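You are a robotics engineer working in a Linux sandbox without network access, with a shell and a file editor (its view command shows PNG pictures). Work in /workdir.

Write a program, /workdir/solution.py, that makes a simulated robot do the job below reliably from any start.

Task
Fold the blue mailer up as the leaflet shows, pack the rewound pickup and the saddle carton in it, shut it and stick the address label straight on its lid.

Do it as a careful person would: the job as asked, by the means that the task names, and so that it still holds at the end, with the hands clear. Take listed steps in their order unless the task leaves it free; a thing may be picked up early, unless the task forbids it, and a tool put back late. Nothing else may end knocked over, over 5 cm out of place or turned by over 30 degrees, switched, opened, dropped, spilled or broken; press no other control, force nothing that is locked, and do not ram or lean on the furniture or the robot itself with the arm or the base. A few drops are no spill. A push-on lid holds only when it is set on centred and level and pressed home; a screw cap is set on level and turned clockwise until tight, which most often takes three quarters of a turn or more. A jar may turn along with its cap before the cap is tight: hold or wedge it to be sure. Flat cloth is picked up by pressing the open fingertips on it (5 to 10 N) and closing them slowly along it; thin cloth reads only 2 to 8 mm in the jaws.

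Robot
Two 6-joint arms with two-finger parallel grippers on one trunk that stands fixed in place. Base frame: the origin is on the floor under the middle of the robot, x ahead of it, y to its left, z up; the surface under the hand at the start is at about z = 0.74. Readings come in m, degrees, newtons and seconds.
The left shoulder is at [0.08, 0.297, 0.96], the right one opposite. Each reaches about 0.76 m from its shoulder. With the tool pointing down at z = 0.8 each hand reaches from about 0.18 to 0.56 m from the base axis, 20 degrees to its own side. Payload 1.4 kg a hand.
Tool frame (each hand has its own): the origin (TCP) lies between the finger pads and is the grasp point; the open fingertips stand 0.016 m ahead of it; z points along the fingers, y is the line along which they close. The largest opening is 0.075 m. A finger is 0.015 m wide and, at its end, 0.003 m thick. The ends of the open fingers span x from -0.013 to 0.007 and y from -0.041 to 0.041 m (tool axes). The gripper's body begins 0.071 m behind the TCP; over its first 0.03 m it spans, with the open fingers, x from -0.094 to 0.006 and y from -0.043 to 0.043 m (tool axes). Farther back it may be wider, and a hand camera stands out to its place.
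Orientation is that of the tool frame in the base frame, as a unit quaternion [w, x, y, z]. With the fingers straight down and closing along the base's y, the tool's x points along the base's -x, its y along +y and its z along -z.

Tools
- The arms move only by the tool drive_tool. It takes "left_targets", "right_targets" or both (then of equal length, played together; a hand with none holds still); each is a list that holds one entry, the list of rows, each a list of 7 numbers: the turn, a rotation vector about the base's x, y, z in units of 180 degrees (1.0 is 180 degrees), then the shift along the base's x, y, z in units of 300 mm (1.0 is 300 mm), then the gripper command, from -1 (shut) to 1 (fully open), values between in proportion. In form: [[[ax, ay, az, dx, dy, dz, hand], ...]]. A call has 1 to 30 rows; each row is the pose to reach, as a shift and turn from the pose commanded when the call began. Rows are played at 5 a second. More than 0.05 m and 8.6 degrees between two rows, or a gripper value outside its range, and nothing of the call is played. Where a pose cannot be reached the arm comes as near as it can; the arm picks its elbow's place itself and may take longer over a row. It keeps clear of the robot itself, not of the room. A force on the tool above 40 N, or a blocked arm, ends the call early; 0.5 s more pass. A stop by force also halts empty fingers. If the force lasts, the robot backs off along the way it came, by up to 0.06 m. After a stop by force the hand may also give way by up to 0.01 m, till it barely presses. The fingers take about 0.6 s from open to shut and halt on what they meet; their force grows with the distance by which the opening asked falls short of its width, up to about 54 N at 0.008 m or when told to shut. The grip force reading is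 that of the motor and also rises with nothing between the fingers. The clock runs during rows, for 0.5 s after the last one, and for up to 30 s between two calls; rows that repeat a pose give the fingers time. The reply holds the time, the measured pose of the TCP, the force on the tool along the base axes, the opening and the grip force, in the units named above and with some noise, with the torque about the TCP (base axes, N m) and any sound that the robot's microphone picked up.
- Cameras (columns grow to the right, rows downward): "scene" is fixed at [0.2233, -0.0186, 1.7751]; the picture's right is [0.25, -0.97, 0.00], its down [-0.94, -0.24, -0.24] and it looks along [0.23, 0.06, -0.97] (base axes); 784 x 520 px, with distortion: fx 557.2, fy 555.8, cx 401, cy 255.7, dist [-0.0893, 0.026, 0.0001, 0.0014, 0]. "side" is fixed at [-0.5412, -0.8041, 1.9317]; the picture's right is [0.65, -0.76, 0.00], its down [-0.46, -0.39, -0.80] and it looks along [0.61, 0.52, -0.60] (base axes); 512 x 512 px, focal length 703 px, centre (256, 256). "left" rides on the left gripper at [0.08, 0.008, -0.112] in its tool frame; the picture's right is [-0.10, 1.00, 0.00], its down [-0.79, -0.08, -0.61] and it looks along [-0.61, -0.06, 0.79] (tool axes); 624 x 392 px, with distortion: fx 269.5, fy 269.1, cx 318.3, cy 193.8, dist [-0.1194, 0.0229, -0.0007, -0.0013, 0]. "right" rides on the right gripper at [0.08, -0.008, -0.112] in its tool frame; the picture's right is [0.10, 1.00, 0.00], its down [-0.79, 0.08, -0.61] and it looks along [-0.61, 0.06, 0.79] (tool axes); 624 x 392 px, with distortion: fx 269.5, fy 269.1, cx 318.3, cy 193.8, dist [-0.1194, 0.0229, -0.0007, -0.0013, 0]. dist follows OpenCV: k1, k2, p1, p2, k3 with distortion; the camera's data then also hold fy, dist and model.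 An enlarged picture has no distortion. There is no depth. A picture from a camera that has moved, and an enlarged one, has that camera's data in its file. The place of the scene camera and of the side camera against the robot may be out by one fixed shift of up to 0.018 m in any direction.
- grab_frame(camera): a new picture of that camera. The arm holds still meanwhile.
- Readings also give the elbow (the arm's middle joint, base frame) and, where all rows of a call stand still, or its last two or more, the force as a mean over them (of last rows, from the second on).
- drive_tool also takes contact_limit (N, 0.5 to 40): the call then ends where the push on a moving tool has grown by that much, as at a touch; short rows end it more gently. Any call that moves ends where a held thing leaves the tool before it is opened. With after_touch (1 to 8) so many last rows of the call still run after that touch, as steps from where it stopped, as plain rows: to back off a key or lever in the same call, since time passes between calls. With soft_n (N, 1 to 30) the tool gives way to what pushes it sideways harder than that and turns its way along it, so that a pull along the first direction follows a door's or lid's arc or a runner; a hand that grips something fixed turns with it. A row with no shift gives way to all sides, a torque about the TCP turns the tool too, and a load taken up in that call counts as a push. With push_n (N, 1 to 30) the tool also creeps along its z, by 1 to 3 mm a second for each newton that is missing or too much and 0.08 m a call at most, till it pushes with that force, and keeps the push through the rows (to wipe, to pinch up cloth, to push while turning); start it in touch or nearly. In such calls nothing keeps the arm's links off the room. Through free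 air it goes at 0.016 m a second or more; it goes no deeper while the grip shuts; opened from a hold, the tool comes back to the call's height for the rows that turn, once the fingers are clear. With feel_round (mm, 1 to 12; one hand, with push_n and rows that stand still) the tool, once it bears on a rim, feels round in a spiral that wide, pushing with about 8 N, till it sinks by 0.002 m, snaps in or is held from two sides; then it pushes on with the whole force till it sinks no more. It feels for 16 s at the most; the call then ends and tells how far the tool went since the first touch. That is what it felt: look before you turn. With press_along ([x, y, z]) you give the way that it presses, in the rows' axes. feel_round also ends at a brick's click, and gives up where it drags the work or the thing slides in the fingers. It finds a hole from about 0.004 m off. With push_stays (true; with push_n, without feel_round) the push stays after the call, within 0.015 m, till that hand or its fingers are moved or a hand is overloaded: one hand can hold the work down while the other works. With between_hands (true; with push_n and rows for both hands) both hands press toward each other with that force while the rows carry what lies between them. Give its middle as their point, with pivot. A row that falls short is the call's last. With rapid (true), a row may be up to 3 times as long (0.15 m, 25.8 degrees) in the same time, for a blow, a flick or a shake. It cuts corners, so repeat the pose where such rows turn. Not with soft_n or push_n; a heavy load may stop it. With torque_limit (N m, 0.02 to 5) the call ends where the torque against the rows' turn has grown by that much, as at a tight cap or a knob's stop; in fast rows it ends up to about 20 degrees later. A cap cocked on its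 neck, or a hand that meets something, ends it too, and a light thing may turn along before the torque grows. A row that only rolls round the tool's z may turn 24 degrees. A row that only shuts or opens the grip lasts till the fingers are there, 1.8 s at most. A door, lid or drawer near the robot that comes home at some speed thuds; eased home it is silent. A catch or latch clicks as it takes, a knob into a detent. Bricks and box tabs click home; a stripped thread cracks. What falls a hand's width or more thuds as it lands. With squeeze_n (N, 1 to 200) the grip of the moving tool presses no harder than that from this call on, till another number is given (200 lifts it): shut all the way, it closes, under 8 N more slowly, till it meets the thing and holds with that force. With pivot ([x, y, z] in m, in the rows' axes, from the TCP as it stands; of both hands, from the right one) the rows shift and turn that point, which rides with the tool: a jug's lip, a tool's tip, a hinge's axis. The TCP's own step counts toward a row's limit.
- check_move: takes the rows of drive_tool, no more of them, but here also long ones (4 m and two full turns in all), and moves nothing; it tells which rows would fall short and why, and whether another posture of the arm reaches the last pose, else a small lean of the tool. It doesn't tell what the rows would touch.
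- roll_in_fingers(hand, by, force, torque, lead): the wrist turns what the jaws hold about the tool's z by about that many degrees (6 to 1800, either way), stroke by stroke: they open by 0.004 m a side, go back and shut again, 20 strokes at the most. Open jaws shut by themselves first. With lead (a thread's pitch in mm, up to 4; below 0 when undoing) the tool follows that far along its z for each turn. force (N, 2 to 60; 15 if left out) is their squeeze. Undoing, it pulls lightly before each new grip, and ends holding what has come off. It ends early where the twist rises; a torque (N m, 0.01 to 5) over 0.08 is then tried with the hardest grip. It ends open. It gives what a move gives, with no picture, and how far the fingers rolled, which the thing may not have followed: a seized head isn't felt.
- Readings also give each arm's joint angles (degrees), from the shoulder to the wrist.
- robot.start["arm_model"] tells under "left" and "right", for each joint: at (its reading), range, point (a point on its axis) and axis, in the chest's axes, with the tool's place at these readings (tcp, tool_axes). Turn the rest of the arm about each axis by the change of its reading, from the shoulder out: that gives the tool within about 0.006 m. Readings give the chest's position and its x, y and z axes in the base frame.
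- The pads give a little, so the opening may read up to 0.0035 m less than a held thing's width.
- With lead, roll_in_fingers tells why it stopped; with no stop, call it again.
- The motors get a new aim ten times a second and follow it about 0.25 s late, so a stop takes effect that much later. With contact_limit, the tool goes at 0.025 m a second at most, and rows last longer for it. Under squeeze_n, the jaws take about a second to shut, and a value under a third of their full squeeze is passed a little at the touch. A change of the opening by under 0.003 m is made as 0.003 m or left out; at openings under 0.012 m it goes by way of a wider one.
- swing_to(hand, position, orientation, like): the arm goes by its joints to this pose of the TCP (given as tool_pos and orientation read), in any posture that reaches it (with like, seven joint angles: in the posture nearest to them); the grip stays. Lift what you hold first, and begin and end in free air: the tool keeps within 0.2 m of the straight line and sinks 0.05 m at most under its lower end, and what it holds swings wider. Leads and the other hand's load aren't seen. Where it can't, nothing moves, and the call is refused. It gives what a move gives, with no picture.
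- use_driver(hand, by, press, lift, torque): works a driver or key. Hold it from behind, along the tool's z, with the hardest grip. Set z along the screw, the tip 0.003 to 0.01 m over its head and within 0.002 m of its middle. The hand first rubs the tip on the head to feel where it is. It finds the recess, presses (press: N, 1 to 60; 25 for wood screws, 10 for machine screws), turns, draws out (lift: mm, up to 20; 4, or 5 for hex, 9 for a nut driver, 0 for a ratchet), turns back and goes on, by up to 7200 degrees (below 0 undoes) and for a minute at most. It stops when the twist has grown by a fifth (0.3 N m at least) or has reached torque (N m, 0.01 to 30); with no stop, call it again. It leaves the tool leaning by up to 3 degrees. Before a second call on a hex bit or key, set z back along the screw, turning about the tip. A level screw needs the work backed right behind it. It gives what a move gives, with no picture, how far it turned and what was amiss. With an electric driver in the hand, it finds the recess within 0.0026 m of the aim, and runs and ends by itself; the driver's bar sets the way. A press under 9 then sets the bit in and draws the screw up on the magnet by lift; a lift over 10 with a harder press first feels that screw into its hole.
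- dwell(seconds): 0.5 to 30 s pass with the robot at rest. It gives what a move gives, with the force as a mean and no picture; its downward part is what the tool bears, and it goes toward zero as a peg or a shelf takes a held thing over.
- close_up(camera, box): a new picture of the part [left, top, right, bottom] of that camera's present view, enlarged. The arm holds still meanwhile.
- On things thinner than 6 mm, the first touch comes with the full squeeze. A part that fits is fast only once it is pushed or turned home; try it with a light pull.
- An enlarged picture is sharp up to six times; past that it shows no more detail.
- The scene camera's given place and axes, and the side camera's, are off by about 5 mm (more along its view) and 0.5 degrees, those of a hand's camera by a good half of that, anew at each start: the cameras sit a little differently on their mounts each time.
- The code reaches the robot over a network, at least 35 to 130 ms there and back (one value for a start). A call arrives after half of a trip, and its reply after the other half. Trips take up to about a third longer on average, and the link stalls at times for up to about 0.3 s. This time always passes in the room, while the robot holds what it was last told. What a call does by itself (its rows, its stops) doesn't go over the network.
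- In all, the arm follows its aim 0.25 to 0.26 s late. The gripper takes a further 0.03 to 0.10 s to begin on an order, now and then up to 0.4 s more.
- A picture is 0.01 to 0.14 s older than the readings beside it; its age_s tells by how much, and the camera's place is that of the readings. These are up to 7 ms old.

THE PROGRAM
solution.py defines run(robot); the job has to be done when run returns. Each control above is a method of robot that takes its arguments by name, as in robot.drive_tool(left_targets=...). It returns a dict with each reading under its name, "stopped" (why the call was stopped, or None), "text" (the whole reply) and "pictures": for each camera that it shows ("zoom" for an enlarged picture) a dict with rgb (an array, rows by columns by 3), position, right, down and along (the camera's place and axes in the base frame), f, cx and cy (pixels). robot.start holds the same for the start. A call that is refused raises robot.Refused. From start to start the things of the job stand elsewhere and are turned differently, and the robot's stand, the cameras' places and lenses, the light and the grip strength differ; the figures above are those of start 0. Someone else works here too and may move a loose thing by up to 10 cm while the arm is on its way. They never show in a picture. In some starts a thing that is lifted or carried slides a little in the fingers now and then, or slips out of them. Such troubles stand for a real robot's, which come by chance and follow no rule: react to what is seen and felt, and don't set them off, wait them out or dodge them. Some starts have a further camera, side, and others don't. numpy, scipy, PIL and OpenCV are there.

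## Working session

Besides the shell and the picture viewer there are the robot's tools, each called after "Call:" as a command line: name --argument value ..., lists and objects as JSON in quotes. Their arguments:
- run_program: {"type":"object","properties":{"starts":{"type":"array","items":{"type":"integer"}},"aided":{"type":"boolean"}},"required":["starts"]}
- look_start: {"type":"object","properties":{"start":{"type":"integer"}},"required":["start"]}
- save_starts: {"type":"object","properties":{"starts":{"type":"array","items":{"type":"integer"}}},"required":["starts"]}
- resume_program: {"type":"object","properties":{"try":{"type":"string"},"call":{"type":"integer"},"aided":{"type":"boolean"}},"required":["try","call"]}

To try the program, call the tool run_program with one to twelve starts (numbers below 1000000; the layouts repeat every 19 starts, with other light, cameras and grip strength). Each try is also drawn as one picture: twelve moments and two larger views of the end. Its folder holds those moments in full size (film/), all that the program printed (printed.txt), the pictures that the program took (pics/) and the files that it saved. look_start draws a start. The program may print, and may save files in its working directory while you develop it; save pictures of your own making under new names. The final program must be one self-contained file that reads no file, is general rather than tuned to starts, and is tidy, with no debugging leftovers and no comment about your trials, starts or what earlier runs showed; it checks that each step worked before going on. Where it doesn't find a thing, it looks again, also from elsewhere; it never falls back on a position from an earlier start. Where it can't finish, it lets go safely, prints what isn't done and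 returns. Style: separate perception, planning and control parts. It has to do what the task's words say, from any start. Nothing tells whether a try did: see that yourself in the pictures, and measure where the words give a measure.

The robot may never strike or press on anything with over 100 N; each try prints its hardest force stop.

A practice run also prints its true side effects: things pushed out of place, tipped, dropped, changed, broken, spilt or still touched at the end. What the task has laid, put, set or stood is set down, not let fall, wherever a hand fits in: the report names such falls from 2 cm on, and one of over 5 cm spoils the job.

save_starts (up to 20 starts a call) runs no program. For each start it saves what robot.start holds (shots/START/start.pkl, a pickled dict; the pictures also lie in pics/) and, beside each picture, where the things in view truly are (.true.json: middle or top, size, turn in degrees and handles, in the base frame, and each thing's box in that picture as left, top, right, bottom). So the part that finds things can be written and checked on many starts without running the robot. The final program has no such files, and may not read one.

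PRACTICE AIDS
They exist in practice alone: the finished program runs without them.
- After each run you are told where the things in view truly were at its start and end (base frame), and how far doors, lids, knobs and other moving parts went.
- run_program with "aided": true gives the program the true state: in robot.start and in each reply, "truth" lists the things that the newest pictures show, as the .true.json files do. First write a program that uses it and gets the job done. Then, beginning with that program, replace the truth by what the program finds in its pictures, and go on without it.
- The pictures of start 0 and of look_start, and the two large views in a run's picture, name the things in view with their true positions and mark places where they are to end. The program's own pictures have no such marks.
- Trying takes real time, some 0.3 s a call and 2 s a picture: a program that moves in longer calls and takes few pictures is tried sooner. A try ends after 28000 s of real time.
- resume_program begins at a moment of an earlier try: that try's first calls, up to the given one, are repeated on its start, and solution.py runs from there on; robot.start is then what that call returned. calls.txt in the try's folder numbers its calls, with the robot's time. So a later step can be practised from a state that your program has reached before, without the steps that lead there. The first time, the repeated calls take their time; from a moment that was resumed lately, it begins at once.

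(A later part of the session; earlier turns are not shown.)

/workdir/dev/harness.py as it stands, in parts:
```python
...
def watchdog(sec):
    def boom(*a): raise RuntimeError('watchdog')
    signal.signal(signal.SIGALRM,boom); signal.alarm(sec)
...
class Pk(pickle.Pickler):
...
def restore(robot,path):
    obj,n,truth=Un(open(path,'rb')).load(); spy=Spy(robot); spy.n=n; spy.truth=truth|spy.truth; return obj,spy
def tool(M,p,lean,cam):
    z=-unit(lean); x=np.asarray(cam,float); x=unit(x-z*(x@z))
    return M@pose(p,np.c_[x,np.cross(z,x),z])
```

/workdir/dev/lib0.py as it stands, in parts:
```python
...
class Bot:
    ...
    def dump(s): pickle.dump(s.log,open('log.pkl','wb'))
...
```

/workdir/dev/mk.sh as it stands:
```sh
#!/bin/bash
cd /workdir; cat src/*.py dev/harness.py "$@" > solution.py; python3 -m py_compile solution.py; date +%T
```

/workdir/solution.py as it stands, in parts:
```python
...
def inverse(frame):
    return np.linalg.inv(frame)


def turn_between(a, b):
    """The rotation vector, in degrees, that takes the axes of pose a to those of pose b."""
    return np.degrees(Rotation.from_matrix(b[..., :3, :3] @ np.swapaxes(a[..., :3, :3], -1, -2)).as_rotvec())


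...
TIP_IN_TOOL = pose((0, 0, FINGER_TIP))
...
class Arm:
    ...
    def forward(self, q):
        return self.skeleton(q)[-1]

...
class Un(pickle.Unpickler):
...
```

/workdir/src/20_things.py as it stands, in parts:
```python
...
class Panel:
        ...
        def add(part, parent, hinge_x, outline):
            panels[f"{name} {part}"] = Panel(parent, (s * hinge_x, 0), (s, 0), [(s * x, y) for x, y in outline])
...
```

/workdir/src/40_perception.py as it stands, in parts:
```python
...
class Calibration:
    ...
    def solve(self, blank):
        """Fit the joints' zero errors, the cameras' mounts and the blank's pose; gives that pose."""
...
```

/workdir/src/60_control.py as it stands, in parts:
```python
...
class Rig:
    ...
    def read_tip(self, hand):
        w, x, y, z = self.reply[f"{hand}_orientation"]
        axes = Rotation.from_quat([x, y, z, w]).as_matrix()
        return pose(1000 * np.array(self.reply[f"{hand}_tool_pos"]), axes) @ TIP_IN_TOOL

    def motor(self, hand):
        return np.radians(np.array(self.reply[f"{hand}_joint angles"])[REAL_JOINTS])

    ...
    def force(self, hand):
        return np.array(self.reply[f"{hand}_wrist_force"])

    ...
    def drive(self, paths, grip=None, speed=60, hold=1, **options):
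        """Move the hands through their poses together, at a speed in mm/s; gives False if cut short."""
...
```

Call:
resume_program --try "014_start10" --call 119 --aided true

```text
start 10: the program ran to its end; ended at 418 s after 17 calls; force stops 0; side effects: ret box is still touched; picture: runs/015_start10/film.png
truly, at the start (base frame, m): blue mailer middle [0.341, -0.142, 0.741], turned -83.0 degrees; rewound pickup middle [0.349, 0.169, 0.748], turned 118.0 degrees; blue mailer inside top [0.345, -0.142, 0.743], turned -83.0 degrees; saddle carton middle [0.472, 0.221, 0.748], turned 7.0 degrees; address label middle [0.416, -0.404, 0.815], turned -108.0 degrees; blue mailer right wall top middle [0.358, -0.286, 0.741], turned to -0.0 degrees (shut 90.0, open 0.0); blue mailer right inner wall middle [0.362, -0.317, 0.741], turned to -0.0 degrees (shut 90.0, open 0.0); blue mailer right outer wall middle [0.355, -0.254, 0.741], turned to -0.0 degrees (shut 90.0, open 0.0); blue mailer right back ear middle [0.432, -0.234, 0.741], turned to 0.0 degrees (shut 90.0, open 0.0); blue mailer right front ear middle [0.275, -0.253, 0.741], turned to -0.0 degrees (shut 90.0, open 0.0); label feeder middle [0.457, -0.417, 0.777], turned -108.0 degrees; blue mailer left inner wall middle [0.32, 0.033, 0.741], turned to -0.0 degrees (shut 90.0, open 0.0); blue mailer left wall top middle [0.324, 0.002, 0.741], turned to -0.0 degrees (shut 90.0, open 0.0); blue mailer right lid wing middle [0.511, -0.216, 0.741], turned to 0.0 degrees (shut 90.0, open 0.0); blue mailer back wall middle [0.421, -0.133, 0.741], turned to -0.0 degrees (shut 90.0, open 0.0); blue mailer front wall middle [0.262, -0.152, 0.741], turned to 0.0 degrees (shut 90.0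, open 0.0)
truly, at the end (base frame, m): blue mailer middle [0.345, -0.15, 0.741], turned -84.0 degrees; rewound pickup middle [0.349, 0.169, 0.748], turned 118.0 degrees; blue mailer inside top [0.349, -0.149, 0.743], turned -84.0 degrees; saddle carton middle [0.472, 0.221, 0.748], turned 7.0 degrees; address label middle [0.416, -0.404, 0.815], turned -108.0 degrees; blue mailer right outer wall middle [0.357, -0.262, 0.742], turned to 0.5 degrees (shut 90.0, open 0.0); blue mailer right wall top middle [0.36, -0.294, 0.742], turned to -0.1 degrees (shut 90.0, open 0.0); blue mailer right back ear middle [0.434, -0.243, 0.742], turned to 0.0 degrees (shut 90.0, open 0.0); blue mailer right front ear middle [0.277, -0.26, 0.742], turned to 0.0 degrees (shut 90.0, open 0.0); blue mailer right inner wall middle [0.363, -0.325, 0.742], turned to -0.1 degrees (shut 90.0, open 0.0); blue mailer back wall middle [0.425, -0.141, 0.741], turned to 0.0 degrees (shut 90.0, open 0.0); blue mailer front wall middle [0.265, -0.158, 0.742], turned to 0.1 degrees (shut 90.0, open 0.0); blue mailer left outer wall middle [0.333, -0.039, 0.75], turned to 16.6 degrees (shut 90.0, open 0.0); blue mailer left wall top middle [0.33, -0.008, 0.76], turned to 7.9 degrees (shut 90.0, open 0.0); blue mailer left inner wall middle [0.327, 0.02, 0.772], turned to -0.5 degrees (shut 90.0, open 0.0); blue mailer left front ear middle [0.256, -0.056, 0.742], turned to 0.1 degrees (shut 90.0, open 0.0)
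truly, parts that move: blue mailer right wall top turns from 90 (shut) to 0 (open) degrees: -0 at the start, -0.1 to -0 on the way, -0.1 at the end; blue mailer right inner wall turns from 90 (shut) to 0 (open) degrees: -0 at the start, -0.1 to -0 on the way, -0.1 at the end; blue mailer right outer wall turns from 90 (shut) to 0 (open) degrees: -0 at the start, -0 to 0.7 on the way, 0.5 at the end; blue mailer right back ear turns from 90 (shut) to 0 (open) degrees: 0 at the start, 0 to 0 on the way, 0 at the end; blue mailer right front ear turns from 90 (shut) to 0 (open) degrees: -0 at the start, -0 to -0 on the way, 0 at the end; blue mailer left inner wall turns from 90 (shut) to 0 (open) degrees: -0 at the start, -3 to 2.1 on the way, -0.5 at the end; blue mailer left wall top turns from 90 (shut) to 0 (open) degrees: -0 at the start, -0 to 11.9 on the way, 7.9 at the end; blue mailer right lid wing turns from 90 (shut) to 0 (open) degrees: 0 at the start, 0 to 0 on the way, 0 at the end
[122] in         [-57.7  -1.8 108.9] F [ 3.3  1.2 -0.5] [84.1, 11.7, 2.0] [5.7 8.4]
[123] push85     [-93.   -2.2 111.6] F [3.1 2.9 0.8] [75.6, 11.4, 1.8] [5.7 8.4]
[124] push75     [-110.6   -1.8  109.2] F [ 3.   1.1 -0.5] [68.0, 10.7, 1.4] [5.7 8.4]
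[125] push60     [-137.9   -0.8   98.8] F [2.9 1.8 0.2] [54.0, 9.7, 0.9] [5.7 8.4]
[126] push45     [-161.2   -0.9   81.7] F [ 1.6  1.4 -0.1] [40.2, 8.5, 0.2] [5.7 8.4]
[127] back       [-64.4   0.9 116.2] F [-4.4 -2.9 -0.8] [63.7, 8.5, 0.2] [4.7 8.5]
[129] push30     [-179.    -1.1   57.9] F [ 2.   0.9 -0.1] [25.5, 8.1, 0.0] [4.7 8.5]
[130] push15     [-188.7    0.9   35.3] F [ 0.5 -0.1  0.5] [13.2, 8.0, -0.1] [4.7 8.5]
[131] push-3     [-193.6    0.2    2.6] F [ 0.  -0.6  1.1] [-0.0, 2.7, -3.0] [4.7 8.5]
[132] back       [-63.9   0.3 115.3] F [-3.5 -2.  -1.1] [21.0, 7.9, -0.6] [4.7 8.5]
[134] again      [-192.2   -0.5    2.5] F [ 1.4 -0.8  2. ] [-0.0, 2.6, -2.9] [4.7 8.5]
[135] back       [-63.9  -0.4 116.4] F [-4.3 -2.  -0.9] [16.6, 7.9, -0.6] [4.7 8.5]
[136] wait       [-63.3  -0.4 116.5] F [-2.1 -2.5  0. ] [16.6, 7.9, -0.5] [4.7 8.5]
```

```bash
cd /workdir
cat > dev/e14.py <<'E'
def run(robot):
    watchdog(600)
    (rig,M),spy=restore(robot,'/workdir/runs/011_start10/ck_a.pkl'); rig.robot=spy; rig.reply=robot.start
    L=[]
    def log(h):
        a=rig.arms[h]; L.append((h,a.solve(rig.command[h])[0],rig.motor(h),a.solve(rig.read_tip(h))[0],rig.force(h),np.array(rig.reply[h+'_wrist_torque']),a))
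    for lean,cam in (([.25,0,1],[0,-1,0]),([.7,0.2,1],[.6,-1,0]),([0,-.4,1],[1,-.3,0])):
        pin=lambda d: tool(M,np.add([30,0,0],d),lean,cam)
        rig.drive({'right':[pin((0,0,20))]}); log('right')
        for d in ((0,0,-8),(0,0,-30),(14,0,-30),(-14,0,-30),(0,14,-30),(0,-14,-30),(0,0,-15),(0,0,15)):
            rig.drive({'right':[pin(d)]},hold=4); log('right')
    Pk(open('L.pkl','wb')).dump(L)
E
dev/mk.sh dev/cal.py dev/e14.py
```

```text
20:37:29
```

Call:
resume_program --try "011_start10" --call 34 --aided true

```text
start 10: the program ran to its end; ended at 124 s after 27 calls; force stops 3, the hardest at 40 N; side effects: none; picture: runs/016_start10/film.png
truly, at the start (base frame, m): blue mailer middle [0.341, -0.142, 0.741], turned -83.0 degrees; rewound pickup middle [0.349, 0.169, 0.748], turned 118.0 degrees; blue mailer inside top [0.345, -0.142, 0.743], turned -83.0 degrees; saddle carton middle [0.472, 0.221, 0.748], turned 7.0 degrees; address label middle [0.416, -0.404, 0.815], turned -108.0 degrees; blue mailer right wall top middle [0.358, -0.286, 0.741], turned to -0.0 degrees (shut 90.0, open 0.0); blue mailer right inner wall middle [0.362, -0.317, 0.741], turned to -0.0 degrees (shut 90.0, open 0.0); blue mailer right outer wall middle [0.355, -0.254, 0.741], turned to -0.0 degrees (shut 90.0, open 0.0); blue mailer right back ear middle [0.432, -0.234, 0.741], turned to 0.0 degrees (shut 90.0, open 0.0); blue mailer right front ear middle [0.275, -0.253, 0.741], turned to -0.0 degrees (shut 90.0, open 0.0); label feeder middle [0.457, -0.417, 0.777], turned -108.0 degrees; blue mailer left inner wall middle [0.32, 0.033, 0.741], turned to -0.0 degrees (shut 90.0, open 0.0); blue mailer left wall top middle [0.324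, 0.002, 0.741], turned to -0.0 degrees (shut 90.0, open 0.0); blue mailer right lid wing middle [0.511, -0.216, 0.741], turned to 0.0 degrees (shut 90.0, open 0.0); blue mailer back wall middle [0.421, -0.133, 0.741], turned to -0.0 degrees (shut 90.0, open 0.0); blue mailer front wall middle [0.262, -0.152, 0.741], turned to 0.0 degrees (shut 90.0, open 0.0)
truly, at the end (base frame, m): blue mailer middle [0.352, -0.134, 0.742], turned -83.0 degrees; rewound pickup middle [0.349, 0.169, 0.748], turned 118.0 degrees; blue mailer inside top [0.356, -0.133, 0.743], turned -83.0 degrees; saddle carton middle [0.472, 0.221, 0.748], turned 7.0 degrees; address label middle [0.416, -0.404, 0.815], turned -108.0 degrees; blue mailer left inner wall middle [0.33, 0.041, 0.742], turned to 0.0 degrees (shut 90.0, open 0.0); blue mailer left wall top middle [0.334, 0.01, 0.742], turned to -0.0 degrees (shut 90.0, open 0.0); blue mailer front wall middle [0.272, -0.144, 0.742], turned to 0.3 degrees (shut 90.0, open 0.0); blue mailer right outer wall middle [0.366, -0.245, 0.742], turned to 0.1 degrees (shut 90.0, open 0.0); blue mailer left outer wall middle [0.338, -0.022, 0.742], turned to 0.0 degrees (shut 90.0, open 0.0); blue mailer right front ear middle [0.286, -0.245, 0.742], turned to 0.0 degrees (shut 90.0, open 0.0); blue mailer back wall middle [0.432, -0.124, 0.742], turned to 0.0 degrees (shut 90.0, open 0.0); blue mailer right wall top middle [0.37, -0.278, 0.742], turned to -0.0 degrees (shut 90.0, open 0.0); blue mailer left back ear middle [0.418, -0.022, 0.742], turned to 0.3 degrees (shut 90.0, open 0.0); blue mailer right back ear middle [0.443, -0.226, 0.742], turned to 0.1 degrees (shut 90.0, open 0.0); blue mailer left front ear middle [0.261, -0.042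, 0.742], turned to 0.0 degrees (shut 90.0, open 0.0)
truly, parts that move: blue mailer right wall top turns from 90 (shut) to 0 (open) degrees: -0 at the start, -0 to -0 on the way, -0 at the end; blue mailer right inner wall turns from 90 (shut) to 0 (open) degrees: -0 at the start, -0 to -0 on the way, -0 at the end; blue mailer right outer wall turns from 90 (shut) to 0 (open) degrees: -0 at the start, -0 to 0.3 on the way, 0.1 at the end; blue mailer right back ear turns from 90 (shut) to 0 (open) degrees: 0 at the start, 0 to 0.1 on the way, 0.1 at the end; blue mailer right front ear turns from 90 (shut) to 0 (open) degrees: -0 at the start, -0 to -0 on the way, 0 at the end; blue mailer left inner wall turns from 90 (shut) to 0 (open) degrees: -0 at the start, -0 to -0 on the way, 0 at the end; blue mailer left wall top turns from 90 (shut) to 0 (open) degrees: -0 at the start, -0 to -0 on the way, -0 at the end; blue mailer right lid wing turns from 90 (shut) to 0 (open) degrees: 0 at the start, 0 to 0 on the way, 0 at the end
  !![55] stopped in row 3 (right hand): the force on the tool passed its limit at 40 N (the readings are from after the stop); the commanded pose is now the measured one ['stops so far: 1, the hardest at 40 N', 'stopped in row 3 (right hand): the force on the tool passed its limit at 40 N (the readings are from after the stop); the commanded pose is now the measured one']
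  !![56] stopped in row 5 (right hand): the force on the tool passed its limit at 40 N (the readings are from after the stop); the commanded pose is now the measured one ['stops so far: 2, the hardest at 40 N', 'stopped in row 5 (right hand): the force on the tool passed its limit at 40 N (the readings are from after the stop); the commanded pose is now the measured one']
  !![57] None ['stops so far: 2, the hardest at 40 N']
  !![58] stopped in row 2 (right hand): the force on the tool passed its limit at 40 N (the readings are from after the stop); the commanded pose is now the measured one ['stops so far: 3, the hardest at 40 N', 'stopped in row 2 (right hand): the force on the tool passed its limit at 40 N (the readings are from after the stop); the commanded pose is now the measured one']
  !![59] None ['stops so far: 3, the hardest at 40 N']
  !![60] None ['stops so far: 3, the hardest at 40 N']
  !![61] None ['stops so far: 3, the hardest at 40 N']
```

```bash
cd /workdir; cat > /tmp/t.py <<'E'
exec(open('/workdir/solution.py').read())
import glob
L=Un(open(sorted(glob.glob('runs/*/L.pkl'))[-1],'rb')).load()
np.set_printoptions(precision=2)
D=[];T=[]
for h,qc,qm,qr,F,Tq,a in L:
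    P=a.forward(qr)@inverse(TIP_IN_TOOL); J=np.zeros((6,6))
    for j in range(6):
        Q=a.forward(qr+1e-4*np.eye(6)[j])@inverse(TIP_IN_TOOL); J[:3,j]=(Q-P)[:3,3]/1e-4/1000; J[3:,j]=np.radians(turn_between(P,Q))/1e-4
    D.append(qr-qc); T.append(J.T@np.r_[F,Tq]); print(np.degrees(D[-1]),T[-1],F)
D=np.array(D);T=np.array(T)
for j in range(6):
    k=np.polyfit(D[:,j],T[:,j],1); print(j,k,np.std(T[:,j]-np.polyval(k,D[:,j])))
E
python3 /tmp/t.py
```

```text
[-0.08  0.53  0.35 -0.47 -0.32 -0.09] [ 0.12  0.2  -0.11 -0.21 -0.03 -0.04] [ 0.5  0.5 -1.2]
[-0.04 -1.6  -0.39  1.58 -0.28  0.04] [-0.26 -1.53 -0.16  0.6  -0.09 -0.  ] [-1.5 -1.6  6.5]
[-0.64 -4.78 -0.9   5.76 -1.33 -0.13] [-0.57 -5.11 -0.79  1.85 -0.55  0.07] [-4.3 -4.  21.3]
[-0.09 -4.07 -1.24  5.21 -4.16  0.84] [-0.32 -4.8  -1.54  1.14 -0.69  0.19] [-1.8 -1.9 18.4]
[-1.98 -4.53 -1.6   7.48  0.11 -0.71] [-2.44 -6.24 -2.09  1.33  0.3  -0.16] [-0.5 -8.7 23.1]
[-0.62 -4.19 -0.8   8.12 -1.75  0.46] [-0.81 -4.6  -0.54  1.93 -0.36  0.15] [-3.8 -4.2 19.2]
[-1.25 -4.44 -2.23  4.83 -1.81 -0.15] [-1.46 -6.44 -3.47  0.44 -0.29  0.06] [ 2.3 -4.3 22.3]
[-0.71 -2.76 -0.07  2.26 -1.44  0.23] [-0.66 -2.35  0.21  1.3  -0.16  0.07] [-3.4 -3.6 11.1]
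[-0.31  0.39  0.22 -0.12 -0.58  0.02] [-0.05  0.37  0.49  0.22  0.04 -0.  ] [-0.8 -0.5 -0.6]
[ 0.02 -0.46  0.48 -0.49  0.3   0.43] [ 0.35  0.2   0.77  0.47 -0.09  0.07] [-2.4  0.3  0.6]
[-0.18 -1.66 -0.07  1.73 -0.25  0.34] [ 0.05 -0.96  0.21  0.69 -0.24  0.15] [-1.7 -0.5  4.6]
[-1.   -3.74 -0.99  6.08 -1.83  0.83] [-1.24 -4.14 -1.14  1.36 -0.47  0.24] [-0.1 -4.6 15.4]
[-0.23 -2.87 -1.03  5.23 -4.63  2.01] [-0.28 -3.54 -0.89  1.27 -1.    0.43] [-0.5 -1.  13.4]
[-1.66 -3.16 -1.25  6.57 -2.95  1.2 ] [-2.47 -4.9  -2.31  0.88 -0.31  0.22] [ 3.6 -7.1 16.2]
[-0.04 -2.75  0.18  6.3  -4.22  2.47] [-0.02 -3.04 -0.02  1.75 -0.95  0.46] [-2.5 -1.2 13.1]
[-0.6  -3.1  -1.74  3.53 -5.3   2.14] [-1.08 -4.84 -3.13  0.1  -0.99  0.35] [ 4.9 -1.4 14.3]
[-0.14 -2.02  0.37  1.47 -3.5   1.23] [-0.15 -1.57 -0.22  0.69 -0.52  0.21] [-0.8 -0.8  6.4]
[-0.06  0.12  0.4  -0.62 -0.63  0.42] [-0.47 -0.16 -0.72 -0.49  0.1  -0.03] [ 2.2 -0.5 -0.8]
[-0.2   0.17 -0.15  0.39 -0.21  0.04] [-0.05  0.12 -0.09 -0.07 -0.03  0.01] [ 0.6  0.2 -0.7]
[ 0.2  -2.27 -0.03  1.7   1.09  0.09] [ 0.05 -2.05 -0.05  0.43  0.56 -0.03] [-3.7 -1.5 10.3]
[0. 0. 0. 0. 0. 0.] [ 0.32 -0.22 -0.42 -0.17 -0.12 -0.  ] [0.2 1.3 0.3]
[0. 0. 0. 0. 0. 0.] [ 0.1  -0.33 -0.49 -0.21 -0.03 -0.05] [0.7 0.6 0.6]
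[ 0.43 -4.35  0.02  2.08  8.12 -1.43] [ 0.46 -5.36 -0.02  0.85  1.85 -0.3 ] [-10.   -3.3  25.4]
[0. 0. 0. 0. 0. 0.] [ 0.37 -0.29 -0.49 -0.21 -0.07 -0.03] [0.2 1.4 0.4]
[ 0.92 -3.4  -1.02 -1.66  8.   -1.13] [ 1.3  -5.57 -1.79 -0.41  1.38 -0.35] [-7.3  1.2 22.8]
[ 0.4  -1.91 -0.16 -1.82  4.49 -0.4 ] [ 0.61 -3.05 -0.5   0.11  0.78 -0.06] [-5.5 -0.2 13.3]
[-0.23  0.79  0.34 -1.26 -1.   -0.23] [ 0.04  0.13  0.04 -0.01  0.02 -0.04] [ 0.1  0.1 -0.6]
0 [75.48  0.08] 0.22091407949806136
1 [69.02 -0.09] 0.6881220613606629
2 [72.99 -0.18] 0.44212105216118724
3 [11.48  0.1 ] 0.3695752478284615
4 [11.17  0.03] 0.16565060101918969
5 [11.44 -0.  ] 0.05365713331170113
```

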